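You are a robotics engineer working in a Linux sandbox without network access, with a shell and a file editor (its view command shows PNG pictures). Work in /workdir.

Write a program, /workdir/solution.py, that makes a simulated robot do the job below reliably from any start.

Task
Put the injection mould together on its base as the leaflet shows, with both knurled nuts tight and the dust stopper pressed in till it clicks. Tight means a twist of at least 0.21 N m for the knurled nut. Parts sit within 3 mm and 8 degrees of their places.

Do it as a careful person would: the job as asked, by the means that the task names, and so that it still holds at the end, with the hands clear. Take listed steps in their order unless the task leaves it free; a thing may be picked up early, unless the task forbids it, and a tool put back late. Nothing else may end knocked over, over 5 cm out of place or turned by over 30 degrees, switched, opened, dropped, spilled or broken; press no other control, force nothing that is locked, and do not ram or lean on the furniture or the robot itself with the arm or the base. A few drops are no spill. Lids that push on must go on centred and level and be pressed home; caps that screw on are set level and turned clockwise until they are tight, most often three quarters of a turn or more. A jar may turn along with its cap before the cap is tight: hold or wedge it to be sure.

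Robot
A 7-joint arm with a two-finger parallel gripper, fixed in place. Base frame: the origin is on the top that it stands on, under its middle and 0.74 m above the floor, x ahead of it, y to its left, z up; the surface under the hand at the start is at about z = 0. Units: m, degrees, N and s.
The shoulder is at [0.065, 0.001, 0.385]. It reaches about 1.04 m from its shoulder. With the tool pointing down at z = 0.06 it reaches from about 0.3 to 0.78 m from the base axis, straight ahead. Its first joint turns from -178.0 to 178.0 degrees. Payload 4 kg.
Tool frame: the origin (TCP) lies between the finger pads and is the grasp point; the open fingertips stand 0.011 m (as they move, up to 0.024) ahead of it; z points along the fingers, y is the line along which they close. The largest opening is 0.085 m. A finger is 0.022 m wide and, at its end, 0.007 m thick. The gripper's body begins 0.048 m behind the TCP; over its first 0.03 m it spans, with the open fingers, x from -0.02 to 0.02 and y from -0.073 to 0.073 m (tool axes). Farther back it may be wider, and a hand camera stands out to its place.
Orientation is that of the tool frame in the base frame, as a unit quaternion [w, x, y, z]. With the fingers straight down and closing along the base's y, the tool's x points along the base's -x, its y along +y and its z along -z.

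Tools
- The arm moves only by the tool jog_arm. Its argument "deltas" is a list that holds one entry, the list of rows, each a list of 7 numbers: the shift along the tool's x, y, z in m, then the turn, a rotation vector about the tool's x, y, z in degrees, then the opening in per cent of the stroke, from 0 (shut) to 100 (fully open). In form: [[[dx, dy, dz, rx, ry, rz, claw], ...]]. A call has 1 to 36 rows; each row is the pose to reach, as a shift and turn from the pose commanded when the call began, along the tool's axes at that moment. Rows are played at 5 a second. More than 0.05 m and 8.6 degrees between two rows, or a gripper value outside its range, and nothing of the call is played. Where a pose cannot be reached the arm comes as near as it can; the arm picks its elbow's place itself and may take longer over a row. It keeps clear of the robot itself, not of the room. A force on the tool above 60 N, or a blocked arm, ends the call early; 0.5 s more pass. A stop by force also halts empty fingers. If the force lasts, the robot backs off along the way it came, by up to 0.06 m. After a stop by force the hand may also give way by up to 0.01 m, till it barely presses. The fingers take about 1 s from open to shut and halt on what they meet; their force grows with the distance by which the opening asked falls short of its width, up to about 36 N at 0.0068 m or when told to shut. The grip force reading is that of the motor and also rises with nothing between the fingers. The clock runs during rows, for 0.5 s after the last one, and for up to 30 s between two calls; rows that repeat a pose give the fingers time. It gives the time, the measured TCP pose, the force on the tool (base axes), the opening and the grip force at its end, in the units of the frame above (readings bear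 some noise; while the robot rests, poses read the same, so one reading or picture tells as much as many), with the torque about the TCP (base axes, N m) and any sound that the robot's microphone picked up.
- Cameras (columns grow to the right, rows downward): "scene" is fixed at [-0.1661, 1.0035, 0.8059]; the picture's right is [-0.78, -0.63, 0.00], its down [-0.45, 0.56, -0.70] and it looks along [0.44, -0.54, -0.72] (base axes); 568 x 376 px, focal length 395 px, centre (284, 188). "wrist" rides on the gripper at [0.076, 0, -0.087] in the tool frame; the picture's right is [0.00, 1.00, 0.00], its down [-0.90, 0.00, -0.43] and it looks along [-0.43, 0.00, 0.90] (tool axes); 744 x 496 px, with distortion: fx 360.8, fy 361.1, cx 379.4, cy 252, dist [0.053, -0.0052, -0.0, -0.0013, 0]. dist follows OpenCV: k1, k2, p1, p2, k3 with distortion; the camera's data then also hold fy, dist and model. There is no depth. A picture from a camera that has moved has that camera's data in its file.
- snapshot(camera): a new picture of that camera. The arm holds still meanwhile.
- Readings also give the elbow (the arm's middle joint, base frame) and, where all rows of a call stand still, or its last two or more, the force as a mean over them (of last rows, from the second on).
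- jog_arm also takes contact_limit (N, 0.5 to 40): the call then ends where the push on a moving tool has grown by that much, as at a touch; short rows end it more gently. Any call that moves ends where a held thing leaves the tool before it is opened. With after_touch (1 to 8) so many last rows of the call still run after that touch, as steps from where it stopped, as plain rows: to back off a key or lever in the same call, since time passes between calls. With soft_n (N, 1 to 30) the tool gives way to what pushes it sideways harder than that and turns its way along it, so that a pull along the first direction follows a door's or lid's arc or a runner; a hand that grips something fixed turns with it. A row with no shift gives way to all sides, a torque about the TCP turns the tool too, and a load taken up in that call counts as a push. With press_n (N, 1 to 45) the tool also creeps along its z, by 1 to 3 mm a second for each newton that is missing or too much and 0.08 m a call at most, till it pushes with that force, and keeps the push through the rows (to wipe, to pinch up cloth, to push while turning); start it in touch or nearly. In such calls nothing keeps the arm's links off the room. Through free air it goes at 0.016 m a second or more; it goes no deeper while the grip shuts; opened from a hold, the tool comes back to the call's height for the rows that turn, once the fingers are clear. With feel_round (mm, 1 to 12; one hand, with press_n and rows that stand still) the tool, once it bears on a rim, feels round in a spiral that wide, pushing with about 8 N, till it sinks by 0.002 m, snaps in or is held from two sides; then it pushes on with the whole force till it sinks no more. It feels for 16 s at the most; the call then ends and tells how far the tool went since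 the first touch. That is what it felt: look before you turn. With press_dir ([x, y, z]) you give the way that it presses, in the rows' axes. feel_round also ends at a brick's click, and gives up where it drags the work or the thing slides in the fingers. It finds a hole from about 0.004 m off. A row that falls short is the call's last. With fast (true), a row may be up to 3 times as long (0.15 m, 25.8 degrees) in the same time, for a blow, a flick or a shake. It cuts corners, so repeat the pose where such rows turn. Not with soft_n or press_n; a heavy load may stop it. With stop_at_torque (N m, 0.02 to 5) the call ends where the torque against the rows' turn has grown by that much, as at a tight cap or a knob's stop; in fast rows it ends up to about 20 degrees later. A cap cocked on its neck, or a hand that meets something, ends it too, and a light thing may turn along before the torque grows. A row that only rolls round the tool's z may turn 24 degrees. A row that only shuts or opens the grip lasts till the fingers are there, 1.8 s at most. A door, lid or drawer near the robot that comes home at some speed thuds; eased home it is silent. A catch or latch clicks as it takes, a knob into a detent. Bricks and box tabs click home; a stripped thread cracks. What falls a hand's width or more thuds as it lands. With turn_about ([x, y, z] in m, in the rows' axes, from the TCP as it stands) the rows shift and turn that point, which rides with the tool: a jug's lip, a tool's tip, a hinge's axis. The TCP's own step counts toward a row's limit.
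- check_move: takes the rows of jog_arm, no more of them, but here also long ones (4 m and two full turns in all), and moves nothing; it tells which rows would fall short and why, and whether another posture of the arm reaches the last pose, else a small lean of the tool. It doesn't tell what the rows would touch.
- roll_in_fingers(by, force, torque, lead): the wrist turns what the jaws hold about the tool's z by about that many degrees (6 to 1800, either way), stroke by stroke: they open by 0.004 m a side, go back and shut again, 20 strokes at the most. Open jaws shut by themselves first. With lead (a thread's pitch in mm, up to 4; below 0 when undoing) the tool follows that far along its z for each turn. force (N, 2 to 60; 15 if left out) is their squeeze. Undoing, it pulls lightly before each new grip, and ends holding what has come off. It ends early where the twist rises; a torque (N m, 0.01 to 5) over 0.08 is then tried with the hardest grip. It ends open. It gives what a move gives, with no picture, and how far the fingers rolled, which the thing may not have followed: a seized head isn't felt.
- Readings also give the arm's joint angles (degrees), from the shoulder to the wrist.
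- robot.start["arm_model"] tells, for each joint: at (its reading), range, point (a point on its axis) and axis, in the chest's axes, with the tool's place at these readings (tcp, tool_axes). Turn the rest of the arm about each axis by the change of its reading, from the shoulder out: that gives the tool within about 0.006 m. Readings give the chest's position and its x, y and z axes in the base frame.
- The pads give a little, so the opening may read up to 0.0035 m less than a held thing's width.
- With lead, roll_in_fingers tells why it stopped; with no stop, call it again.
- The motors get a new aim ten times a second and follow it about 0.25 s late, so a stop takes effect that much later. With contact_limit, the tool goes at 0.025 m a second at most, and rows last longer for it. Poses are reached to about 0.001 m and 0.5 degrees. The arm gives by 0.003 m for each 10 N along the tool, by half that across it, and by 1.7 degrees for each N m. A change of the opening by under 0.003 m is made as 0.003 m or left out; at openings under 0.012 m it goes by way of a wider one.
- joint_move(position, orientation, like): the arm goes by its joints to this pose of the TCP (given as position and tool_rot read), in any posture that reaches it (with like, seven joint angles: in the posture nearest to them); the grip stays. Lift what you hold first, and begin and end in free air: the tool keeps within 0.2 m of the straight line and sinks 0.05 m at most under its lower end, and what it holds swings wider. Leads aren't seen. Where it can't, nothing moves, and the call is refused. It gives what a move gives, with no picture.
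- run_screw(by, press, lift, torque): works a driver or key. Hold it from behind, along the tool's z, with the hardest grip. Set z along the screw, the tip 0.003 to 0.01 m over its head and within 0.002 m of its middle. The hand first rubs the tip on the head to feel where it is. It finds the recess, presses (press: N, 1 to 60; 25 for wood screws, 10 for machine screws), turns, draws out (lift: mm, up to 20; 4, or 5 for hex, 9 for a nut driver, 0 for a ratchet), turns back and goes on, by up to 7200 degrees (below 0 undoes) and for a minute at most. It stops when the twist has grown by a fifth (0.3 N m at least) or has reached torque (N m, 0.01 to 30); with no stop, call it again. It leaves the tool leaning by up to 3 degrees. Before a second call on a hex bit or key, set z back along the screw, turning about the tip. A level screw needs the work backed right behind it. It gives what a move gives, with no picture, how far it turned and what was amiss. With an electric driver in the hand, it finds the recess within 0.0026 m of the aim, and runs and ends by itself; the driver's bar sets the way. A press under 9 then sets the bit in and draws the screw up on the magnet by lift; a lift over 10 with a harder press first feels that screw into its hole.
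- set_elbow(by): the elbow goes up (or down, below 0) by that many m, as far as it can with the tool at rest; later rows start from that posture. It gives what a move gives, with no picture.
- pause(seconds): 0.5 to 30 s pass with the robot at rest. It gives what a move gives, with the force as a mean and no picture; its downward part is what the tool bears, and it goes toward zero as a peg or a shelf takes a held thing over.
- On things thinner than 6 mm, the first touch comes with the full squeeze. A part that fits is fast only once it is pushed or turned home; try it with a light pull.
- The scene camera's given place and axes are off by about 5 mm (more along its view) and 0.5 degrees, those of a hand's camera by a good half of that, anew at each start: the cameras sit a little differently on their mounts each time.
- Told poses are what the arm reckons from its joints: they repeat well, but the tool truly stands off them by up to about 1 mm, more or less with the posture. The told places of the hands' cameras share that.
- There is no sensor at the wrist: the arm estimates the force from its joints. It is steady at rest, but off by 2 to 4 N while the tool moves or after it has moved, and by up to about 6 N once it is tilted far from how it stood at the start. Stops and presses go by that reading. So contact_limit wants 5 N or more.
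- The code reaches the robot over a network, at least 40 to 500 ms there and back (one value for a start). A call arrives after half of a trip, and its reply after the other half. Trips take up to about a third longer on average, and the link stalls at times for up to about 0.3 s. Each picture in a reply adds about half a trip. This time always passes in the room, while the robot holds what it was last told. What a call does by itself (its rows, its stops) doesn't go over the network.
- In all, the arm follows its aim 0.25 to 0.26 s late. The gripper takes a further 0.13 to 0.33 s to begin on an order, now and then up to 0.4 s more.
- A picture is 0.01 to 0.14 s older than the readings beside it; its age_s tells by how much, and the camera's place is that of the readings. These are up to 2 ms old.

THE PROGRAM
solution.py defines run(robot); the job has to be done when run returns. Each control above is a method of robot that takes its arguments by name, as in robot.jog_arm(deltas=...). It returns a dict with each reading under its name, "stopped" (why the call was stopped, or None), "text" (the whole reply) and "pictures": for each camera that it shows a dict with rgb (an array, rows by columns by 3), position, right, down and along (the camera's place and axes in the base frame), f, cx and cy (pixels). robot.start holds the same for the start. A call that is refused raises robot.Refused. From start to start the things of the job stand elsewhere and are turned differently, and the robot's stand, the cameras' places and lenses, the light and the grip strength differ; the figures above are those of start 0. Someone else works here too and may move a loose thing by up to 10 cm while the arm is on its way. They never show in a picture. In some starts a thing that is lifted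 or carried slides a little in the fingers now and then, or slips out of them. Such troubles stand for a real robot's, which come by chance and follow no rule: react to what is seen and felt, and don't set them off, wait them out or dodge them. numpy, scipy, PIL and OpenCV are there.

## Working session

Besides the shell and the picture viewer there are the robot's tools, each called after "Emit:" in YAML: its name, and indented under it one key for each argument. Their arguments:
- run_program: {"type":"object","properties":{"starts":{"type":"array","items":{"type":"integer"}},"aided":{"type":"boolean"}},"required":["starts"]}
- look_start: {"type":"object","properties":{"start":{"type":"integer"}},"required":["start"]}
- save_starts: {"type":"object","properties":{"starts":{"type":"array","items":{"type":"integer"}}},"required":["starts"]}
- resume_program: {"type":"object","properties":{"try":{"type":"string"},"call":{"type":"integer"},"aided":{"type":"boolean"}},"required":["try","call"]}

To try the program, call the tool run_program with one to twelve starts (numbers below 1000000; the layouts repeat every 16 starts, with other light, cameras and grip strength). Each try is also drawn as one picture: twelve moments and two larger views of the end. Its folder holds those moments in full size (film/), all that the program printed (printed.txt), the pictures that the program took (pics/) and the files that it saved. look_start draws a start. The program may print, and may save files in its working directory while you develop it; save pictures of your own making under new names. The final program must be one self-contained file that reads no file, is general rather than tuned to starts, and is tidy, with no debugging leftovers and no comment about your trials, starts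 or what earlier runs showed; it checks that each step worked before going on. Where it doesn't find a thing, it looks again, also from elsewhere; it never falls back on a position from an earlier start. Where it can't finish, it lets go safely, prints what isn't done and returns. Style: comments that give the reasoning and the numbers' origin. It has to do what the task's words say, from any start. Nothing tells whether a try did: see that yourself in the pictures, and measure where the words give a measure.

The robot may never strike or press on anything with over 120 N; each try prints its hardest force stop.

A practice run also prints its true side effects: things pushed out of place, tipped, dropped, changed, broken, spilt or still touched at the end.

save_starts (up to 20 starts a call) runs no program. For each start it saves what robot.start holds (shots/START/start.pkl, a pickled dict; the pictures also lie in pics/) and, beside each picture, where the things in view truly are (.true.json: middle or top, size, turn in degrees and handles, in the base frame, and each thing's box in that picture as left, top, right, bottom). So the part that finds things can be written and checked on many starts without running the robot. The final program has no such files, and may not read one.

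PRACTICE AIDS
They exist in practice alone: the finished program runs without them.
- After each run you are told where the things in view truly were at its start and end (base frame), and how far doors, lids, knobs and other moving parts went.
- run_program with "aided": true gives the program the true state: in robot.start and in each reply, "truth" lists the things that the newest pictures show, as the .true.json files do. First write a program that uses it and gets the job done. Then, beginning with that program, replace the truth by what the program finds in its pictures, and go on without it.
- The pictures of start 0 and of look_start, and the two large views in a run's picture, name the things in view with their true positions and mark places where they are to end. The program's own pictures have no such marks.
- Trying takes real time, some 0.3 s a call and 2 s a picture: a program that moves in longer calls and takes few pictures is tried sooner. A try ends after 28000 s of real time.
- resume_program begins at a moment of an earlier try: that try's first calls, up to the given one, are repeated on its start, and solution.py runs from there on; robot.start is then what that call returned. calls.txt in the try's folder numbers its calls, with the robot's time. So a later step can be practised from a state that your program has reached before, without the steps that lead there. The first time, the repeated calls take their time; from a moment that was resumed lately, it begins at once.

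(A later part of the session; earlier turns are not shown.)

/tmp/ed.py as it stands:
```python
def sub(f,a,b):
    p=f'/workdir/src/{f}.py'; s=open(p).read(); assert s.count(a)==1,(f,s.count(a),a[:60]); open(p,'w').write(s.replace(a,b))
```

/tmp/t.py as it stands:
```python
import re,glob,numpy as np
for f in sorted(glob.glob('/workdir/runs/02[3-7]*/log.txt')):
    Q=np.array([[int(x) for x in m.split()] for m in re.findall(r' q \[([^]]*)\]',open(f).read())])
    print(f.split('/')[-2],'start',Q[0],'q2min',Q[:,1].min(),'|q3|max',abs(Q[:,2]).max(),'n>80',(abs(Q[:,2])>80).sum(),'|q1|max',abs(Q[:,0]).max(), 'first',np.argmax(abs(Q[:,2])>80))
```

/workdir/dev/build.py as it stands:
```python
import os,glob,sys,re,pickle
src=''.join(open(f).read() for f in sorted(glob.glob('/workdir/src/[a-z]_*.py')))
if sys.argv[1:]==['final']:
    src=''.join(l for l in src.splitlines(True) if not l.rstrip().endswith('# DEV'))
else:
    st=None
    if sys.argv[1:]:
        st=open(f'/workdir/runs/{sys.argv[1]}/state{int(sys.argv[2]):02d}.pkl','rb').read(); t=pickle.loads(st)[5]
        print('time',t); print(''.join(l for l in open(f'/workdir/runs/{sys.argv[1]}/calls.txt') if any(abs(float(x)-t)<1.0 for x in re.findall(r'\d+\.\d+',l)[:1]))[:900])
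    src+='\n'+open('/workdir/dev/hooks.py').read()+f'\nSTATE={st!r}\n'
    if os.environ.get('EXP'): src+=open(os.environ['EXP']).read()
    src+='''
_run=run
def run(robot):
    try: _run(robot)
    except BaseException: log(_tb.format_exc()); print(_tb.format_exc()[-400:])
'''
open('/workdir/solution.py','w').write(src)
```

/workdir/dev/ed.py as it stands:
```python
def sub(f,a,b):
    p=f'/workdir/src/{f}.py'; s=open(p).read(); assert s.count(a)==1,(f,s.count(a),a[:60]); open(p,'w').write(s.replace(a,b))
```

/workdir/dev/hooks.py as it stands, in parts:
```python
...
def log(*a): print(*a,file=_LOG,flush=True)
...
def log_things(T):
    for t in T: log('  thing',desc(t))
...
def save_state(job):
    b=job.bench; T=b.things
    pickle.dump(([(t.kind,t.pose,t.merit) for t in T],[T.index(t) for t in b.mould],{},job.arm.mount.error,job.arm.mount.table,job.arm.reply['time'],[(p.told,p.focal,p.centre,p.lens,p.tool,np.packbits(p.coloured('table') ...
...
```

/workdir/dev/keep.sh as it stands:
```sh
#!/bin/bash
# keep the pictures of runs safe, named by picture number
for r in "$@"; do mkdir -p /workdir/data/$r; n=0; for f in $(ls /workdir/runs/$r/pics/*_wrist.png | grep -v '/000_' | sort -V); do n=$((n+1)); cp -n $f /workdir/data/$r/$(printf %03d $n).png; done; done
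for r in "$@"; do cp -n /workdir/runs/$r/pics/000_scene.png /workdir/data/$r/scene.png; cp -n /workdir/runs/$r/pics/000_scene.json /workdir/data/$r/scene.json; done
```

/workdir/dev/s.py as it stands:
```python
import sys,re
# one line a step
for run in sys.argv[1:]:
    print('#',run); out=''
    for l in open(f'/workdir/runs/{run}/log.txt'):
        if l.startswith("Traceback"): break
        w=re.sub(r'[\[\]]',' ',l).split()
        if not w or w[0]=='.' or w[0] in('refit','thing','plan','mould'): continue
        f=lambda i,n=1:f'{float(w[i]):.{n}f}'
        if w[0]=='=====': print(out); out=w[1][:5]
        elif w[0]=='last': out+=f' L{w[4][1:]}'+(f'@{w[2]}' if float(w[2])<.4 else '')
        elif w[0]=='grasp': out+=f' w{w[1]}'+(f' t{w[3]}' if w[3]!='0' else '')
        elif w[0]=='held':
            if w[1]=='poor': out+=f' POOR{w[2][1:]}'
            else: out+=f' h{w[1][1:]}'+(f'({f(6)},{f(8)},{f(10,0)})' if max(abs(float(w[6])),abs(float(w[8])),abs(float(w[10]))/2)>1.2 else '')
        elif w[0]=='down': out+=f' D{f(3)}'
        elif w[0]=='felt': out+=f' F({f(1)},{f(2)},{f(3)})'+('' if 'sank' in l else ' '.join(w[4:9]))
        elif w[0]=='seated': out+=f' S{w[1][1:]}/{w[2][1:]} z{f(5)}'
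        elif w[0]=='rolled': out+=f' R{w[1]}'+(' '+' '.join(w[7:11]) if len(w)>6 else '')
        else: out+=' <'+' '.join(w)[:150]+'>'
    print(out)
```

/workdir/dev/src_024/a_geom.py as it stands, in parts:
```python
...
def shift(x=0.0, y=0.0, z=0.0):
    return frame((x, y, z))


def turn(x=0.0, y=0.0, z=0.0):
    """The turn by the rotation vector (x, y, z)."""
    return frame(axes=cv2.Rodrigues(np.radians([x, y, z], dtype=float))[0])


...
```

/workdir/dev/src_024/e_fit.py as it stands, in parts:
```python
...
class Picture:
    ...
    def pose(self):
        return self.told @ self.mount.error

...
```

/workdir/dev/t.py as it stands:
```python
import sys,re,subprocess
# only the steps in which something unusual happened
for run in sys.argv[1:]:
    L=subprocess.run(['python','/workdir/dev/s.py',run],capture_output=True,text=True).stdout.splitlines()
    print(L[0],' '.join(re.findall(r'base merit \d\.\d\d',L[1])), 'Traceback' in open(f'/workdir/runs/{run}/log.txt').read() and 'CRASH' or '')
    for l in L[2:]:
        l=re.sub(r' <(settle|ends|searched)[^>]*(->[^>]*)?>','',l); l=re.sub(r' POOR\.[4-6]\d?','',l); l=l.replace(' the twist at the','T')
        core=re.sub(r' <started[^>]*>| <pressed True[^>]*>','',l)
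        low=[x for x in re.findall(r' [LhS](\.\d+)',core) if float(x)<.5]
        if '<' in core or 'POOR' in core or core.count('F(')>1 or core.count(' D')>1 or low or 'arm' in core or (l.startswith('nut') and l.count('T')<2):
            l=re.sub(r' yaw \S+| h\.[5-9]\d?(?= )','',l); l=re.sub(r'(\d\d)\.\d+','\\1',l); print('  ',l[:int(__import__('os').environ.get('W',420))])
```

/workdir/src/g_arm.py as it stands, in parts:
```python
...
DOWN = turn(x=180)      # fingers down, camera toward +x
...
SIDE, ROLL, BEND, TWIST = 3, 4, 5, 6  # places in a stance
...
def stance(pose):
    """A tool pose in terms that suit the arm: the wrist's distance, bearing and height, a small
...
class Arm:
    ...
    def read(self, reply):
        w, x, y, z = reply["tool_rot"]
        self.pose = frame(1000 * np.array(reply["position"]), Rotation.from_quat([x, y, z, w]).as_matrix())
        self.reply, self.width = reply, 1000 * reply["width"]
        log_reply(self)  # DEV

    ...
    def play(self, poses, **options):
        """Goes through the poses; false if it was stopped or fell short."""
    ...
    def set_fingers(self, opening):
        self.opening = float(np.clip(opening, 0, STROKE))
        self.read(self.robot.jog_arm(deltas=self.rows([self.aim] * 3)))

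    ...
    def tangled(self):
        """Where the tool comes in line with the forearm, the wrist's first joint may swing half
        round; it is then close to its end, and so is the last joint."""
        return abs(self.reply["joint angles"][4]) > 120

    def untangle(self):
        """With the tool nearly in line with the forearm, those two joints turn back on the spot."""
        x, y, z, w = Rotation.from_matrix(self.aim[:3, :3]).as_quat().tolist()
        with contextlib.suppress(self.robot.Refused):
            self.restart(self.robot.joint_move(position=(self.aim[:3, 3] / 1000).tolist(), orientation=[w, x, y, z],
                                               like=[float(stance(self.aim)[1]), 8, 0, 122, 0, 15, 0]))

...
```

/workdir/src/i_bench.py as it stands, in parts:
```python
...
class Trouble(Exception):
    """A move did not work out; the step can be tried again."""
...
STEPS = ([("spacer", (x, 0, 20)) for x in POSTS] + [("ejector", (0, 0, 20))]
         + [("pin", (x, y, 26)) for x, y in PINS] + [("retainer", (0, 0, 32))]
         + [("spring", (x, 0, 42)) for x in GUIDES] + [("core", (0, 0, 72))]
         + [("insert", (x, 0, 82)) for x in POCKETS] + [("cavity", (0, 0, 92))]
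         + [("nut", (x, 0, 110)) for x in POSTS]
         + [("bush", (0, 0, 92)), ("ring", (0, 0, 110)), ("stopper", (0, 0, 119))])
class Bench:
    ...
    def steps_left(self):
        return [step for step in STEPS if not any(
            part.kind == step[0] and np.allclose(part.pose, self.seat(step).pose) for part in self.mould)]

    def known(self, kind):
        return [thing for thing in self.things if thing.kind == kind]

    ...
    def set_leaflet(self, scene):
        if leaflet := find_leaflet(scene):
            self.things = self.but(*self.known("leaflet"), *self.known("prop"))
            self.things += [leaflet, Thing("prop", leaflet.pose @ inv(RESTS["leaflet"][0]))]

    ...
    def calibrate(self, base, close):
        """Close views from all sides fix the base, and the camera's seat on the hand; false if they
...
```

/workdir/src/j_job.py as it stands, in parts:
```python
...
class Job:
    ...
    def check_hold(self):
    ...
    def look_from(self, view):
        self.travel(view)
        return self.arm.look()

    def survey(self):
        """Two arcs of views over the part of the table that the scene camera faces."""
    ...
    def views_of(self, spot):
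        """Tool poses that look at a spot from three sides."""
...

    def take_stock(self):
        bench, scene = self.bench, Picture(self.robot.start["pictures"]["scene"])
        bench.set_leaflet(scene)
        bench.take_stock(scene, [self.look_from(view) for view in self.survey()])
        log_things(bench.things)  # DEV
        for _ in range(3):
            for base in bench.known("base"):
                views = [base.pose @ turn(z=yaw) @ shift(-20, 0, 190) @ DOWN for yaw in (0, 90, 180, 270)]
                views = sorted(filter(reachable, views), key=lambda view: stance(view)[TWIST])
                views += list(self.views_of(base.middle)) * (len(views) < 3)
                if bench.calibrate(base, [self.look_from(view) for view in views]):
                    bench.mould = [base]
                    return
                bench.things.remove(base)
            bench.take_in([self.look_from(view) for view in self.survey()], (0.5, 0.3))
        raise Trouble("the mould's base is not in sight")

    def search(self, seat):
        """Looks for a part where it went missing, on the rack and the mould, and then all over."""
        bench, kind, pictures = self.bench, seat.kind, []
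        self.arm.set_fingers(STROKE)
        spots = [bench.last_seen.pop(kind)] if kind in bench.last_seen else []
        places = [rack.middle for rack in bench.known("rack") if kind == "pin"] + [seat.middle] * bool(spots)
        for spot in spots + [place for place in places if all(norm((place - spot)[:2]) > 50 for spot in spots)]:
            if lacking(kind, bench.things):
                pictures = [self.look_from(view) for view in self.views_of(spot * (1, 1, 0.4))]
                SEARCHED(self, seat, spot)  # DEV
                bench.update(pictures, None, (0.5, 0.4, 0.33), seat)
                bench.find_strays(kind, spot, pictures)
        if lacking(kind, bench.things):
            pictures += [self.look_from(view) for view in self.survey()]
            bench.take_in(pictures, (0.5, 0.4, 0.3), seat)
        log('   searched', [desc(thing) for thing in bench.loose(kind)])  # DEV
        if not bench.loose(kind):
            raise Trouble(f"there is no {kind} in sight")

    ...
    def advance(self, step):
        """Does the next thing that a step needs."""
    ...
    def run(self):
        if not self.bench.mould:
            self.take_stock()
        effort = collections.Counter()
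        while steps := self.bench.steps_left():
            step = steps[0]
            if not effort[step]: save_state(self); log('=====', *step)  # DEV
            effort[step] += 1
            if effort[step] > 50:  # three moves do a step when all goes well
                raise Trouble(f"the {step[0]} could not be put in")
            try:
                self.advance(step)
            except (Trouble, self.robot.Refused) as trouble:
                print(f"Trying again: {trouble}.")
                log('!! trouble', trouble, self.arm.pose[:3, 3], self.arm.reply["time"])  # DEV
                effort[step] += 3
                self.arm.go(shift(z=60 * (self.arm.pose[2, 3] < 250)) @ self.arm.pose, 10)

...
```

```bash
cd /workdir && rm -rf shots/10[0-3][0-9]/pics && python - <<'E'
exec(open('dev/ed.py').read())
sub('g_arm','''        """Where the tool comes in line with the forearm, the wrist's first joint may swing half
        round; it is then close to its end, and so is the last joint."""
        return abs(self.reply["joint angles"][4]) > 120
''','''        """The shoulder and the wrist can each take a pose in a second way, with the joints before
        and after their hinge swung half round. Those joints are then close to their ends."""
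        joints = self.reply["joint angles"]
        return abs(joints[0] - stance(self.pose)[1]) > 90 or abs(joints[4]) > 120
''')
sub('g_arm','''        """With the tool nearly in line with the forearm, those two joints turn back on the spot."""''',
'''        """With both hinges nearly straight, those joints turn back while the tool stays on the spot."""''')
s=open('src/j_job.py').read()
a=s.index('    def take_stock(self):'); b=s.index('    def search(self, seat):')
s=s[:a]+'''    def take_stock(self):
        """Finds the base and the parts, and then looks at the base from near."""
        self.bench = bench = Bench()
        scene = Picture(self.robot.start["pictures"]["scene"])
        bench.set_leaflet(scene)
        bench.take_stock(scene, [self.look_from(view) for view in self.survey()])
        log_things(bench.things)  # DEV
        for base in bench.known("base"):
            views = [base.pose @ turn(z=yaw) @ shift(-20, 0, 190) @ DOWN for yaw in (0, 90, 180, 270)]
            views = sorted(filter(reachable, views), key=lambda view: stance(view)[TWIST])
            if len(views) < 3:
                views += self.views_of(base.middle)
            if bench.calibrate(base, [self.look_from(view) for view in views]):
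                bench.mould = [base]
                return
        raise Trouble("the mould's base is not in sight")

'''+s[b:]
open('src/j_job.py','w').write(s)
sub('j_job','''        if not self.bench.mould:
            self.take_stock()
        effort''','''        effort''')
sub('j_job','''            try:
                self.advance(step)
''','''            try:
                if self.bench.mould:
                    self.advance(step)
                else:
                    self.take_stock()
''')
sub('j_job','''            if not effort[step]: save_state(self)''','''            if self.bench.mould and (effort[step] == (step == STEPS[0])): save_state(self)''')
E
python dev/build.py; ls dev/x*.py dev/e[0-9].py; grep -l SLIP dev/*.py /tmp/*.py; cat dev/x4.py | head -60
```

```text
dev/e1.py
dev/e2.py
dev/e3.py
dev/e4.py
dev/e5.py
dev/x1.py
dev/x2.py
dev/x3.py
dev/x4.py
dev/h3.py
dev/hooks.py

def run(robot):
    job=Job(robot); arm=job.arm; rng=np.random.default_rng(int(robot.start['position'][0]*1e4)%1000)
    
    arm.set_fingers(20); n=0
    y0=stance(arm.aim)[1]
    while n<45:
        lean=rng.choice([0,0,15,30,45,52]); r=rng.uniform(280,600)
        g=turn(z=y0+rng.uniform(-25,25))@shift(r,0,rng.uniform(310,330))@turn(z=rng.uniform(0,360))@turn(y=lean*rng.choice([1,-1]))@DOWN
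        low=shift(z=-270)@g
        if not(all(map(reachable,(g,low))) and job.room(g)>12 and norm(g[:2,3])<700): continue
        n+=1
        try: job.travel(g)
        except Trouble as t: log('TROUBLE',t)
        log('AT',lean,stance(g).round().astype(int),np.round(arm.reply['joint angles']).astype(int))
```

Emit:
run_program:
  starts: [60]

```text
start 60: the program ran to its end; ended at 1998 s after 618 calls; force stops 0; side effects: none; picture: runs/030_start60/film.png
truly, at the start (base frame, m): ejector plate middle [0.617, 0.338, 0.006], turned -163.0 degrees; retainer plate middle [0.498, -0.063, 0.005], turned -118.0 degrees; core plate middle [0.31, 0.184, 0.01], turned -116.0 degrees; cavity plate middle [0.504, 0.111, 0.009], turned -147.0 degrees; ejector pin middle [0.385, -0.177, 0.048], turned -134.0 degrees; ejector pin middle [0.358, -0.206, 0.048], turned -134.0 degrees; ejector pin middle [0.33, -0.235, 0.048], turned -134.0 degrees; ejector pin middle [0.302, -0.263, 0.048], turned -134.0 degrees; spacer block middle [0.765, 0.233, 0.026], turned -1.0 degrees; return spring middle [0.331, -0.144, 0.015], turned 109.0 degrees; core insert middle [0.176, -0.369, 0.01], turned -135.0 degrees; spacer block middle [0.67, 0.142, 0.026], turned -60.0 degrees; return spring middle [0.076, -0.375, 0.015], turned -179.0 degrees; core insert middle [0.248, -0.15, 0.01], turned -5.0 degrees; sprue bush middle [0.391, -0.086, 0.017], turned 123.0 degrees; locating ring middle [0.088, -0.286, 0.006], turned -127.0 degrees
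truly, at the end (base frame, m): ejector plate middle [0.325, -0.008, 0.026], turned -135.0 degrees; retainer plate middle [0.325, -0.008, 0.037], turned -135.0 degrees; core plate middle [0.324, -0.008, 0.082], turned -135.0 degrees; cavity plate middle [0.325, -0.008, 0.101], turned -135.0 degrees; spacer block middle [0.374, 0.042, 0.046], turned 45.0 degrees; spacer block middle [0.275, -0.057, 0.046], turned 45.0 degrees; sprue bush middle [0.325, -0.007, 0.109], turned 140.0 degrees; locating ring middle [0.325, -0.007, 0.116], turned 7.0 degrees; knurled nut middle [0.374, 0.042, 0.118], turned 157.0 degrees; knurled nut middle [0.275, -0.057, 0.118], turned -86.0 degrees; dust stopper middle [0.325, -0.007, 0.129], turned 177.0 degrees; pin block middle [0.309, -0.256, 0.012], turned -134.0 degrees; leaflet middle [0.578, -0.266, 0.133], turned -134.0 degrees
Trying again: the ejector is no longer there.
The mould is together, both nuts are tight and the stopper has clicked in.
```

```bash
cd /workdir; dev/keep.sh 030_start60; grep -A0 'untangle\|joint move' runs/030_start60/log.txt | cut -c1-200; W=600 python dev/t.py 030_start60; ls runs/030_start60/state* | head -3; cat dev/e5.py | head -30
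```

```text
   untangle [175.4, -8.0, 107.3, 124.9, 11.6, 43.1, -10.0] None [280.    65.12 614.8   -0.     0.    42.85   0.  ]
--
   joint move [65.9, 6.0, 1.5, 122.3, -1.1, 26.4, 1.8]
# 030_start60 base merit 0.55 
   eject <!! trouble the ejector is no longer there 616 338 92 207> <search ejector 616. 338. 6. pictures to 31> L.8 w56 D0.4 S.81/.75 z0.2
   sprin L.69 w16 D28 F(-0.8,-0.9,-0.1) POOR.09 h.09 S.73/.73 z2.0
   inser L.7 w20 t7 D9.7 F(-1.8,0.5,-0.8) S.03/.7 z0.6 <search insert 308. -21. 92. pictures to 99> <hole insert 309 -21 92 tilt 0 m 0.71>
runs/030_start60/state00.pkl
runs/030_start60/state01.pkl
runs/030_start60/state02.pkl

def run(robot):
    job=Job(robot); arm=job.arm
    job.travel(pose_of((440,25,250,0,0,-20)))
    C=arm.pose.copy()
    import builtins
    def mv(d,n=1,hold=1,tag='',**kw):
        nonlocal C
        rows=[[*(C[:3,:3].T@np.array(d)*k/n/1000),0,0,0,100] for k in range(1,n+1)]; rows+=rows[-1:]*hold
        r=robot.jog_arm(deltas=[[[float(v) for v in x] for x in rows]],**kw); C=shift(*d)@C
        w,x,y,z=r['tool_rot']; R=Rotation.from_quat([x,y,z,w]).as_matrix()
        log(tag,d,n,hold,'err',(1000*np.array(r['position'])-C[:3,3]).round(1),turn_of(frame(axes=R@C[:3,:3].T)),r['joint angles'])
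    mv((0,0,0)); mv((0,0,0),hold=8)
    for i in range(8): mv((0.3,0,0))
    for i in range(4): mv((-0.3,0,0))
    for i in range(8): mv((0,0.3,0))
    for i in range(4): mv((0,-0.3,0))
    mv((0,0,0),hold=8)
    for i in range(3): mv((0,0,-10),4); mv((0,0,10),4)
    for i in range(6): mv((0,0,-5),2)
    for i in range(4): mv((0,0,-5),10,contact_limit=10)
    for i in range(3): mv((0,0,-5),2,hold=10)
```

```bash
cd /workdir && cat > dev/x5.py <<'E'

_R=[None]; _D={'phase':None,'done':set()}
_pick=Job.pick; _move=Job.move
def _drop(job,tag):
    _D['phase']=None; arm=job.arm
    log('   DROP',tag,job.held.kind,(arm.pose@job.grip)[:3,3].round())
    arm.set_fingers(job.span+7); arm.set_fingers(0); job.check_hold()
def pick(self,part,plan):
    if _R[0] is None: _R[0]=np.random.default_rng(SEED+int(abs(self.robot.start['joint angles'][0])*10+self.robot.start['pictures']['wrist']['f']*100))
    r=_R[0]; step=self.bench.steps_left()[0]; _D['phase']=None
    if step not in _D['done']:
        _D['done'].add(step)
        if r.random()<PROB.get(part.kind,PROB['']): _D['phase']=r.choice(list(PHASES))
    return _pick(self,part,plan)
def move(self,pose,*a,**k):
    ok=_move(self,pose,*a,**k)
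    if self.held and _D['phase']=='A' and _R[0].random()<.6: _drop(self,'A')
    return ok
Job.pick=pick; Job.move=move
def SLIP(job,poses):
    if job.held and _D['phase']:
        if poses is None: _drop(job,'C')
        elif _D['phase']=='A': _drop(job,'A')
        elif _D['phase']=='B':
            k=int(_R[0].integers(1,len(poses)+1)); job.arm.play(poses[:k]); _drop(job,'B'); return poses[k-1:]
    return poses
SEED=1; PROB={'':.3,'pin':.45}; PHASES='AAABBBBBC'
E
EXP=dev/x5.py python dev/build.py
```

```text
(no output)
```

Emit:
run_program:
  starts: [19,25,18,31,27,48]

```text
start 19: the program ran to its end; ended at 1689 s after 574 calls; force stops 0; side effects: none; picture: runs/031_start19/film.png
truly, at the start (base frame, m): ejector plate middle [0.498, 0.112, 0.006], turned -15.0 degrees; retainer plate middle [0.583, -0.223, 0.005], turned 2.0 degrees; core plate middle [0.289, -0.112, 0.01], turned -85.0 degrees; cavity plate middle [0.263, 0.116, 0.009], turned -35.0 degrees; ejector pin middle [0.61, -0.027, 0.048], turned -50.0 degrees; ejector pin middle [0.636, -0.058, 0.048], turned -50.0 degrees; ejector pin middle [0.662, -0.088, 0.048], turned -50.0 degrees; ejector pin middle [0.688, -0.119, 0.048], turned -50.0 degrees; spacer block middle [0.295, 0.208, 0.026], turned 105.0 degrees; return spring middle [0.494, -0.029, 0.015], turned 145.0 degrees; core insert middle [0.463, -0.3, 0.01], turned 8.0 degrees; spacer block middle [0.24, 0.014, 0.026], turned -33.0 degrees; return spring middle [0.791, -0.098, 0.015], turned -156.0 degrees; core insert middle [0.823, -0.253, 0.01], turned 166.0 degrees; sprue bush middle [0.694, -0.014, 0.017], turned 155.0 degrees; locating ring middle [0.549, -0.35, 0.006], turned 138.0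 degrees
truly, at the end (base frame, m): ejector plate middle [0.432, -0.1, 0.026], turned -45.0 degrees; retainer plate middle [0.432, -0.1, 0.037], turned -45.0 degrees; core plate middle [0.432, -0.1, 0.082], turned -45.0 degrees; cavity plate middle [0.263, 0.116, 0.009], turned -35.0 degrees; spacer block middle [0.383, -0.05, 0.046], turned -45.0 degrees; core insert middle [0.446, -0.114, 0.092], turned -45.0 degrees; spacer block middle [0.482, -0.149, 0.046], turned -45.0 degrees; core insert middle [0.512, -0.002, 0.013], turned 119.0 degrees; sprue bush middle [0.694, -0.014, 0.017], turned 155.0 degrees; locating ring middle [0.549, -0.35, 0.006], turned 138.0 degrees; knurled nut middle [0.654, -0.455, 0.008], turned -32.0 degrees; knurled nut middle [0.585, -0.429, 0.008], turned -64.0 degrees; dust stopper middle [0.729, -0.305, 0.01], turned 6.0 degrees; foam pad middle [-0.398, 0.624, 0.045], turned 45.0 degrees; trimmed frame middle [-0.242, 0.465, 0.018], turned -42.0 degrees; trimmed frame middle [-0.103, 0.591, 0.018], turned 133.0 degrees
Trying again: the pin slipped from the fingers.
Trying again: the spring is no longer there.
Trying again: the insert slipped from the fingers.
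Trying again: the arm did not get there.
Trying again: the arm did not get there.
Trying again: the arm did not get there.
Trying again: the arm did not get there.
Trying again: the arm did not get there.
Trying again: the arm did not get there.
Trying again: the arm did not get there.
Trying again: the arm did not get there.
Trying again: the arm did not get there.
Trying again: the arm did not get there.
Stopped: the insert could not be put in. Not done: insert, cavity, nut, nut, bush, ring, stopper.

start 25: the program ran to its end; ended at 1904 s after 694 calls; force stops 0; side effects: none; picture: runs/031_start25/film.png
truly, at the start (base frame, m): ejector plate middle [0.057, 0.524, 0.006], turned -141.0 degrees; retainer plate middle [0.325, 0.377, 0.005], turned 16.0 degrees; core plate middle [0.234, 0.055, 0.01], turned -75.0 degrees; cavity plate middle [0.16, 0.293, 0.009], turned -30.0 degrees; ejector pin middle [0.484, 0.382, 0.048], turned 0.0 degrees; ejector pin middle [0.524, 0.382, 0.048], turned 0.0 degrees; ejector pin middle [0.564, 0.382, 0.048], turned 0.0 degrees; ejector pin middle [0.604, 0.382, 0.048], turned 0.0 degrees; spacer block middle [0.065, 0.405, 0.026], turned -77.0 degrees; return spring middle [0.7, 0.217, 0.015], turned -100.0 degrees; core insert middle [0.625, 0.29, 0.01], turned 93.0 degrees; spacer block middle [0.157, 0.395, 0.026], turned -90.0 degrees; return spring middle [0.753, 0.356, 0.015], turned 85.0 degrees; core insert middle [0.501, 0.145, 0.01], turned -102.0 degrees; sprue bush middle [0.533, 0.45, 0.017], turned 53.0 degrees; locating ring middle [0.526, 0.058, 0.006], turned 26.0 degrees
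truly, at the end (base frame, m): ejector plate middle [0.376, 0.235, 0.026], turned 0.0 degrees; retainer plate middle [0.376, 0.235, 0.037], turned 0.0 degrees; core plate middle [0.376, 0.235, 0.082], turned -180.0 degrees; cavity plate middle [0.376, 0.235, 0.101], turned 180.0 degrees; spacer block middle [0.446, 0.235, 0.046], turned -180.0 degrees; spacer block middle [0.306, 0.235, 0.046], turned -180.0 degrees; sprue bush middle [0.377, 0.236, 0.109], turned 38.0 degrees; locating ring middle [0.377, 0.235, 0.116], turned 55.0 degrees; knurled nut middle [0.306, 0.235, 0.118], turned -150.0 degrees; knurled nut middle [0.446, 0.235, 0.118], turned 84.0 degrees; dust stopper middle [0.377, 0.236, 0.129], turned 120.0 degrees; pin block middle [0.593, 0.382, 0.012], turned 0.0 degrees; leaflet middle [0.359, 0.596, 0.133], turned 1.0 degrees
Trying again: the pin slipped from the fingers.
Trying again: the pin slipped from the fingers.
Trying again: the insert slipped from the fingers.
Trying again: the cavity slipped from the fingers.
The mould is together, both nuts are tight and the stopper has clicked in.

start 18: the program ran to its end; ended at 1812 s after 678 calls; force stops 0; side effects: none; picture: runs/031_start18/film.png
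truly, at the start (base frame, m): ejector plate middle [0.849, 0.207, 0.006], turned 91.0 degrees; retainer plate middle [0.464, 0.301, 0.005], turned 127.0 degrees; core plate middle [0.541, 0.388, 0.01], turned 154.0 degrees; cavity plate middle [0.684, 0.209, 0.009], turned -133.0 degrees; ejector pin middle [0.408, -0.052, 0.048], turned -128.0 degrees; ejector pin middle [0.383, -0.083, 0.048], turned -128.0 degrees; ejector pin middle [0.358, -0.114, 0.048], turned -128.0 degrees; ejector pin middle [0.334, -0.146, 0.048], turned -128.0 degrees; spacer block middle [0.674, 0.416, 0.026], turned 137.0 degrees; return spring middle [0.59, 0.13, 0.015], turned -173.0 degrees; core insert middle [0.246, -0.024, 0.01], turned -44.0 degrees; spacer block middle [0.582, 0.022, 0.026], turned -109.0 degrees; return spring middle [0.54, -0.115, 0.015], turned 92.0 degrees; core insert middle [0.312, 0.017, 0.01], turned -62.0 degrees; sprue bush middle [0.48, -0.178, 0.017], turned 58.0 degrees; locating ring middle [0.405, -0.324, 0.006], turned -18.0 degrees
truly, at the end (base frame, m): ejector plate middle [0.466, 0.134, 0.026], turned -135.0 degrees; retainer plate middle [0.464, 0.301, 0.005], turned 127.0 degrees; core plate middle [0.541, 0.388, 0.01], turned 154.0 degrees; cavity plate middle [0.684, 0.209, 0.009], turned -133.0 degrees; ejector pin middle [0.46, 0.112, 0.064], turned -120.0 degrees; ejector pin middle [0.392, -0.075, 0.047], turned -122.0 degrees; ejector pin middle [0.444, 0.128, 0.064], turned -30.0 degrees; ejector pin middle [0.488, 0.14, 0.064], turned -60.0 degrees; spacer block middle [0.516, 0.183, 0.046], turned 45.0 degrees; return spring middle [0.59, 0.13, 0.015], turned -173.0 degrees; core insert middle [0.246, -0.024, 0.01],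 turned -44.0 degrees; spacer block middle [0.417, 0.084, 0.046], turned -135.0 degrees; return spring middle [0.54, -0.115, 0.015], turned 92.0 degrees; core insert middle [0.312, 0.017, 0.01], turned -62.0 degrees; sprue bush middle [0.48, -0.178, 0.017], turned 58.0 degrees; locating ring middle [0.405, -0.324, 0.006], turned -18.0 degrees
Trying again: the spacer slipped from the fingers.
Trying again: the pin slipped from the fingers.
Trying again: there is no pin in sight.
Trying again: there is no pin in sight.
Trying again: there is no pin in sight.
Trying again: there is no pin in sight.
Trying again: there is no pin in sight.
Trying again: there is no pin in sight.
Trying again: there is no pin in sight.
Trying again: there is no pin in sight.
Trying again: there is no pin in sight.
Trying again: there is no pin in sight.
Trying again: there is no pin in sight.
Trying again: there is no pin in sight.
Trying again: there is no pin in sight.
Stopped: the pin could not be put in. Not done: pin, retainer, spring, spring, core, insert, insert, cavity, nut, nut, bush, ring, stopper.

start 31: the program ran to its end; ended at 3515 s after 1134 calls; force stops 0; side effects: none; picture: runs/031_start31/film.png
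truly, at the start (base frame, m): ejector plate middle [0.359, 0.032, 0.006], turned 137.0 degrees; retainer plate middle [0.452, 0.094, 0.005], turned -53.0 degrees; core plate middle [0.264, -0.088, 0.01], turned -138.0 degrees; cavity plate middle [0.237, 0.237, 0.009], turned -117.0 degrees; ejector pin middle [0.559, -0.101, 0.048], turned -45.0 degrees; ejector pin middle [0.588, -0.129, 0.048], turned -45.0 degrees; ejector pin middle [0.616, -0.158, 0.048], turned -45.0 degrees; ejector pin middle [0.644, -0.186, 0.048], turned -45.0 degrees; spacer block middle [0.324, 0.185, 0.026], turned 0.0 degrees; return spring middle [0.622, -0.29, 0.015], turned -165.0 degrees; core insert middle [0.644, -0.347, 0.01], turned -175.0 degrees; spacer block middle [0.149, -0.179, 0.026], turned 177.0 degrees; return spring middle [0.299, -0.165, 0.015], turned -36.0 degrees; core insert middle [0.77, -0.181, 0.01], turned -176.0 degrees; sprue bush middle [0.424, -0.262, 0.011], turned 114.0 degrees; locating ring middle [0.799, -0.335, 0.006], turned -134.0 degrees
truly, at the end (base frame, m): ejector plate middle [0.432, -0.17, 0.026], turned 135.0 degrees; retainer plate middle [0.432, -0.171, 0.037], turned -45.0 degrees; core plate middle [0.431, -0.17, 0.082], turned 135.0 degrees; cavity plate middle [0.432, -0.17, 0.101], turned 135.0 degrees; spacer block middle [0.482, -0.22, 0.046], turned -45.0 degrees; spacer block middle [0.383, -0.121, 0.046], turned -45.0 degrees; sprue bush middle [0.433, -0.17, 0.109], turned -126.0 degrees; locating ring middle [0.432, -0.17, 0.116], turned -148.0 degrees; knurled nut middle [0.482, -0.22, 0.118], turned -106.0 degrees; knurled nut middle [0.383, -0.121, 0.118], turned -106.0 degrees; dust stopper middle [0.433,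 -0.17, 0.129], turned -22.0 degrees; pin block middle [0.637, -0.179, 0.012], turned -45.0 degrees; leaflet middle [0.649, 0.145, 0.133], turned -44.0 degrees
Trying again: the spacer slipped from the fingers.
Trying again: the pin slipped from the fingers.
Trying again: there is no pin in sight.
Trying again: there is no way to take hold of the pin.
Trying again: the pin slipped from the fingers.
Trying again: the spring slipped from the fingers.
Trying again: the cavity slipped from the fingers.
Trying again: the nut slipped from the fingers.
The mould is together, both nuts are tight and the stopper has clicked in.

start 27: the program ran to its end; ended at 1893 s after 601 calls; force stops 0; side effects: none; picture: runs/031_start27/film.png
truly, at the start (base frame, m): ejector plate middle [0.22, 0.335, 0.006], turned 45.0 degrees; retainer plate middle [0.472, 0.242, 0.005], turned -8.0 degrees; core plate middle [0.347, -0.095, 0.01], turned 122.0 degrees; cavity plate middle [0.273, 0.188, 0.009], turned -12.0 degrees; ejector pin middle [0.626, 0.219, 0.048], turned -7.0 degrees; ejector pin middle [0.666, 0.214, 0.048], turned -7.0 degrees; ejector pin middle [0.705, 0.21, 0.048], turned -7.0 degrees; ejector pin middle [0.745, 0.205, 0.048], turned -7.0 degrees; spacer block middle [0.415, 0.378, 0.026], turned -60.0 degrees; return spring middle [0.387, 0.299, 0.015], turned 20.0 degrees; core insert middle [0.337, 0.289, 0.01], turned 77.0 degrees; spacer block middle [0.085, 0.29, 0.026], turned -159.0 degrees; return spring middle [0.76, 0.095, 0.015], turned 78.0 degrees; core insert middle [0.692, 0.298, 0.01], turned 12.0 degrees; sprue bush middle [0.575, 0.068, 0.012], turned 8.0 degrees; locating ring middle [0.857, 0.122, 0.006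], turned 168.0 degrees
truly, at the end (base frame, m): ejector plate middle [0.476, 0.135, 0.026], turned 0.0 degrees; retainer plate middle [0.476, 0.135, 0.037], turned 0.0 degrees; core plate middle [0.476, 0.135, 0.082], turned -180.0 degrees; cavity plate middle [0.273, 0.188, 0.009], turned -12.0 degrees; spacer block middle [0.406, 0.135, 0.046], turned 180.0 degrees; core insert middle [0.457, 0.135, 0.092], turned 0.0 degrees; spacer block middle [0.546, 0.134, 0.046], turned 180.0 degrees; core insert middle [0.497, 0.135, 0.092], turned 0.0 degrees; sprue bush middle [0.575, 0.068, 0.012], turned 8.0 degrees; locating ring middle [0.857, 0.122, 0.006], turned 168.0 degrees; knurled nut middle [0.495, 0.317, 0.008], turned -53.0 degrees; knurled nut middle [0.763, -0.042, 0.008], turned -143.0 degrees; dust stopper middle [0.59, 0.225, 0.01], turned -153.0 degrees; trimmed frame middle [-0.391, 0.245, 0.018], turned 178.0 degrees; leaflet middle [-0.728, 0.509, 0.133], turned 0.0 degrees; trimmed frame middle [-0.4, 0.058, 0.018], turned 3.0 degrees
Trying again: the ejector slipped from the fingers.
Trying again: the pin slipped from the fingers.
Trying again: the insert slipped from the fingers.
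Trying again: the arm did not get there.
Trying again: the arm did not get there.
Trying again: the arm did not get there.
Trying again: the arm did not get there.
Trying again: the arm did not get there.
Trying again: the arm did not get there.
Trying again: the arm did not get there.
Trying again: the arm did not get there.
Trying again: the arm did not get there.
Trying again: the arm did not get there.
Trying again: the arm did not get there.
Trying again: the arm did not get there.
Stopped: the insert could not be put in. Not done: insert, cavity, nut, nut, bush, ring, stopper.

start 48: the program ran to its end; ended at 3064 s after 968 calls; force stops 0; side effects: none; picture: runs/031_start48/film.png
truly, at the start (base frame, m): ejector plate middle [0.435, 0.539, 0.006], turned 32.0 degrees; retainer plate middle [0.128, 0.391, 0.005], turned 122.0 degrees; core plate middle [0.117, 0.577, 0.01], turned -98.0 degrees; cavity plate middle [0.259, 0.628, 0.009], turned 129.0 degrees; ejector pin middle [0.399, 0.372, 0.048], turned -107.0 degrees; ejector pin middle [0.387, 0.334, 0.048], turned -107.0 degrees; ejector pin middle [0.376, 0.296, 0.048], turned -107.0 degrees; ejector pin middle [0.364, 0.257, 0.048], turned -107.0 degrees; spacer block middle [0.237, 0.824, 0.026], turned -75.0 degrees; core insert middle [0.165, 0.281, 0.01], turned 136.0 degrees; spacer block middle [0.344, 0.835, 0.026], turned 131.0 degrees; return spring middle [0.409, 0.07, 0.015], turned 104.0 degrees; core insert middle [0.351, 0.077, 0.01], turned 54.0 degrees; sprue bush middle [0.386, 0.447, 0.017], turned 36.0 degrees; locating ring middle [0.001, 0.285, 0.006], turned -67.0 degrees; knurled nut middle [0.259, 0.252, 0.008], turned -126.0 degrees
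truly, at the end (base frame, m): ejector plate middle [0.234, 0.424, 0.026], turned 90.0 degrees; retainer plate middle [0.235, 0.424, 0.037], turned 90.0 degrees; core plate middle [0.235, 0.424, 0.082], turned -90.0 degrees; cavity plate middle [0.235, 0.424, 0.101], turned 90.0 degrees; spacer block middle [0.235, 0.354, 0.046], turned -90.0 degrees; spacer block middle [0.235, 0.494, 0.046], turned -90.0 degrees; sprue bush middle [0.235, 0.424, 0.109], turned 54.0 degrees; locating ring middle [0.235, 0.424, 0.116], turned -82.0 degrees; knurled nut middle [0.235, 0.354, 0.118], turned -111.0 degrees; knurled nut middle [0.235, 0.494, 0.118], turned -144.0 degrees; dust stopper middle [0.235, 0.424, 0.129], turned -18.0 degrees; pin block middle [0.367, 0.267, 0.012], turned -107.0 degrees; leaflet middle [0.616, 0.412, 0.133], turned -90.0 degrees
Trying again: the spacer slipped from the fingers.
Trying again: the ejector slipped from the fingers.
Trying again: the pin slipped from the fingers.
Trying again: the nut slipped from the fingers.
Trying again: the nut is not where it seemed to be.
Trying again: the stopper slipped from the fingers.
The mould is together, both nuts are tight and the stopper has clicked in.
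```

```bash
cd /workdir && R=$(cd runs; ls -d 031_*); dev/keep.sh $R; W=520 python dev/t.py 031_start19 031_start27 031_start18;  for r in 19 27; do grep -v '^      \.' runs/031_start$r/log.txt | grep -v refit | grep -A9 'DROP . insert' | cut -c1-230; done
```

```text
# 031_start19 base merit 0.63 
   pin L.66 w6.1 <DROP B pin 532. -98. 115.> <!! trouble the pin slipped from the fingers 530 -98 180 351> <search pin 533. -98. 153. pictures to 45> L.68 w6.1 D0.2 S.76/.57 z-0.5
   sprin <!! trouble the spring is no longer there 782 -95 112 735> <search spring 791. -97. 15. pictures to 81> L.73 w14 t15 D0.4 S.88/.0 z0.6
   inser L.6 w35 t23 <DROP B insert 571. -38. 115.> <!! trouble the insert slipped from the fingers 567 -45 150 960> <search insert 570. -40. 123. pictures to 106> <stray insert 551 -77 20 tilt 173 m 0.67 False> L.36 w26 t34 POOR.23 h.78(-7.3,6.8,10) <let lie 509 -0.7 50> <search insert 504. -0. 18. pictures to 112> <stray insert 494 0.2 10 tilt 178 m 0.74 False> L.73 w39 t44 h.85(-1.5,1.3,3) <set down -0.3 insert 510 0.1 12 tilt 90 m 0.85> <untangle 108, 72, -72, 36, 84, 86, -66 None 678 127 388 -4. 18 48 -52> <!! tr
# 031_start27 base merit 0.55 
   eject L.84 w56 <DROP B ejector 380. 254. 169.> <!! trouble the ejector slipped from the fingers 380. 254 192. 246> <search ejector 380. 254. 175. pictures to 31> ejector 378 252 6.1 tilt 0 m 0.42> ejector 379 250 6.2 tilt 0 m 0.40> <nudged 1.79 -5.33 0.48> <search ejector 379. 251. 6. pictures to 36> <gone insert 337 288 9.9 tilt 0 m 0.00> <gone spring 387 296 14 tilt 0 m 0.00> <nudged -4.77 -2.21 -0.03> <search ejector 362. 293. 6. pictures to 41> L.78 w56 D-0.5 S.81/.77 z-0.2
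   pin L.66 w5.9 <DROP B pin 457. 146. 56.> POOR.21 h.62(3.3,21,-2) h.6(1.6,0.1,1) D8.4 F(4.2,0.3,6.0) F(3.2,2.3,3.5) F(5.4,4.1,1.7) POOR.35 h.67(-36,-0.6,-22) POOR.37 h.37 h.67(29,6.0,23) <set down -3.9 pin 450 -0.6 34 tilt 0 m 0.67> L.6 w5.9 D5.8 F(1.4,2.6,-1.2) h.64(-1.6,-3.5,-1) S.67/.57 z0.7
   pin L.63 w5.9 <DROP A pin 746. 205. 61.> <!! trouble the pin slipped from the fingers 745 204 133 1073> <search pin 745. 205. 98. pictures to 81> <hole pin 745 204 48 tilt 0 m 0.48> L.65 w5.9 D-0.1 S.67/.57 z0.2
   core <gone core 349 -95 9.9 tilt 0 m 0.00> L.76 w56 D-0.0 S.71/.97 z0.1
   inser L.63 w34 h.64(1.3,-3.2,-4) h.67(-0.7,2.9,5) <DROP C insert 497. 135. 109.> <!! trouble the insert slipped from the fingers 497 135. 145 1542> <untangle 108, 69, -68, 50, 43, 80, -106 None 677 147 389 4. -23 63 -84> <!! trouble the arm did not get there -437 369 126 1579> <untangle 108, 77, -80, 64, 59, 77, -113 None 677 147 389 4. -23 63 -84> <!! trouble the arm did not get there -433 375 130. 1606> <untangle 108, 74, -76, 63, 55, 75, -111 None 677 147 389 4. -23 63 -84> <!! trouble the arm did not get there 
# 031_start18 base merit 0.59 
   space L.88 w55 <DROP A spacer 581. 21. 19.> <!! trouble the spacer slipped from the fingers 581 21 80 113> <search spacer 581. 21. 46. pictures to 19> L.82 w55 D-0.1 S.82/.93 z-0.1
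   eject <nudged 6.44 3.64 0.31> <search ejector 849. 206. 6. pictures to 36> L.88 w55 t15 D0.3 S.84/.62 z-0.1
   pin L.66 w5.9 D-0.0 S.46/.57 z-0.6
   pin L.66 w5.9 <DROP A pin 382. -83. 60.> <!! trouble the pin slipped from the fingers 385. -83 126 454> <search pin 382. -83. 98. pictures to 54> <search pin 340. -139. 13. pictures to 57> <search pin 444. 127. 64. pictures to 60> L.66 w5.9 D-0.8 S.63/.57 z-0.5
   pin <search pin 339. -138. 13. pictures to 85> <!! trouble there is no pin in sight 87 -561 339 806> <search pin 339. -138. 13. pictures to 98> <!! trouble there is no pin in sight 393 -452 340. 893> <search pin 340. -138. 13. pictures to 111> <!! trouble there is no pin in sight 275 -519 339 976> <search pin 339. -138. 13. pictures to 124> <!! trouble there is no pin in sight 87 -562 339 1058> <search pin 339. -138. 13. pictures to 137> <!! trouble there is no pin in sight 394. -452 339 1138> <search pin 340. -138
   DROP B insert [571. -38. 115.]
!! trouble the insert slipped from the fingers [567.1 -45.2 150.4] 960.2
   search insert [570. -40. 123.] pictures to 106 []
   stray insert    551.3  -77.2  20.0 yaw  144 tilt 173 m 0.67 False
   searched ['insert    551.3  -77.2  20.0 yaw  144 tilt 173 m 0.67']
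 plan insert    551.3  -77.2  20.0 yaw  144 tilt 173 m 0.67 (array([ 625.81,    4.95,  296.29,   -4.  ,   20.96,   73.06, -136.99]), 26, 38)
 plan insert    550.8  -77.0  20.0 yaw  144 tilt 173 m 0.50 (array([ 624.64,    5.05,  296.29,   -4.  ,   21.08,   72.79, -137.45]), 26, 38)
   last look 1.0 0 0.36
   grasp 26.5 tilt 34
   held poor 0.23
   DROP C insert [497. 135. 109.]
!! trouble the insert slipped from the fingers [497.5 135.  145.4] 1542.0
 plan insert   -592.8  245.5  10.0 yaw  146 tilt   0 m 0.63 (array([678.89, 149.45, 324.44,   4.  , -23.95,  58.52, -84.69]), 20.6, 32.6)
   untangle [108.4, 69.8, -68.8, 50.3, 43.1, 80.9, -106.6] None [677.62 147.19 389.11   4.   -23.17  63.5  -84.7 ]
!! trouble the arm did not get there [-437.2  369.4  126.9] 1579.8
 plan insert   -592.8  245.5  10.0 yaw  146 tilt   0 m 0.63 (array([678.89, 149.45, 324.44,   4.  , -23.95,  58.52, -84.69]), 20.6, 32.6)
   untangle [108.6, 77.5, -80.5, 64.0, 59.7, 77.0, -113.7] None [677.62 147.19 389.11   4.   -23.17  63.5  -84.7 ]
!! trouble the arm did not get there [-433.1  375.9  130. ] 1606.4
 plan insert   -592.8  245.5  10.0 yaw  146 tilt   0 m 0.63 (array([678.89, 149.45, 324.44,   4.  , -23.95,  58.52, -84.69]), 20.6, 32.6)
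   untangle [108.7, 74.6, -76.8, 63.5, 55.6, 75.6, -111.8] None [677.62 147.19 389.11   4.   -23.17  63.5  -84.7 ]
```

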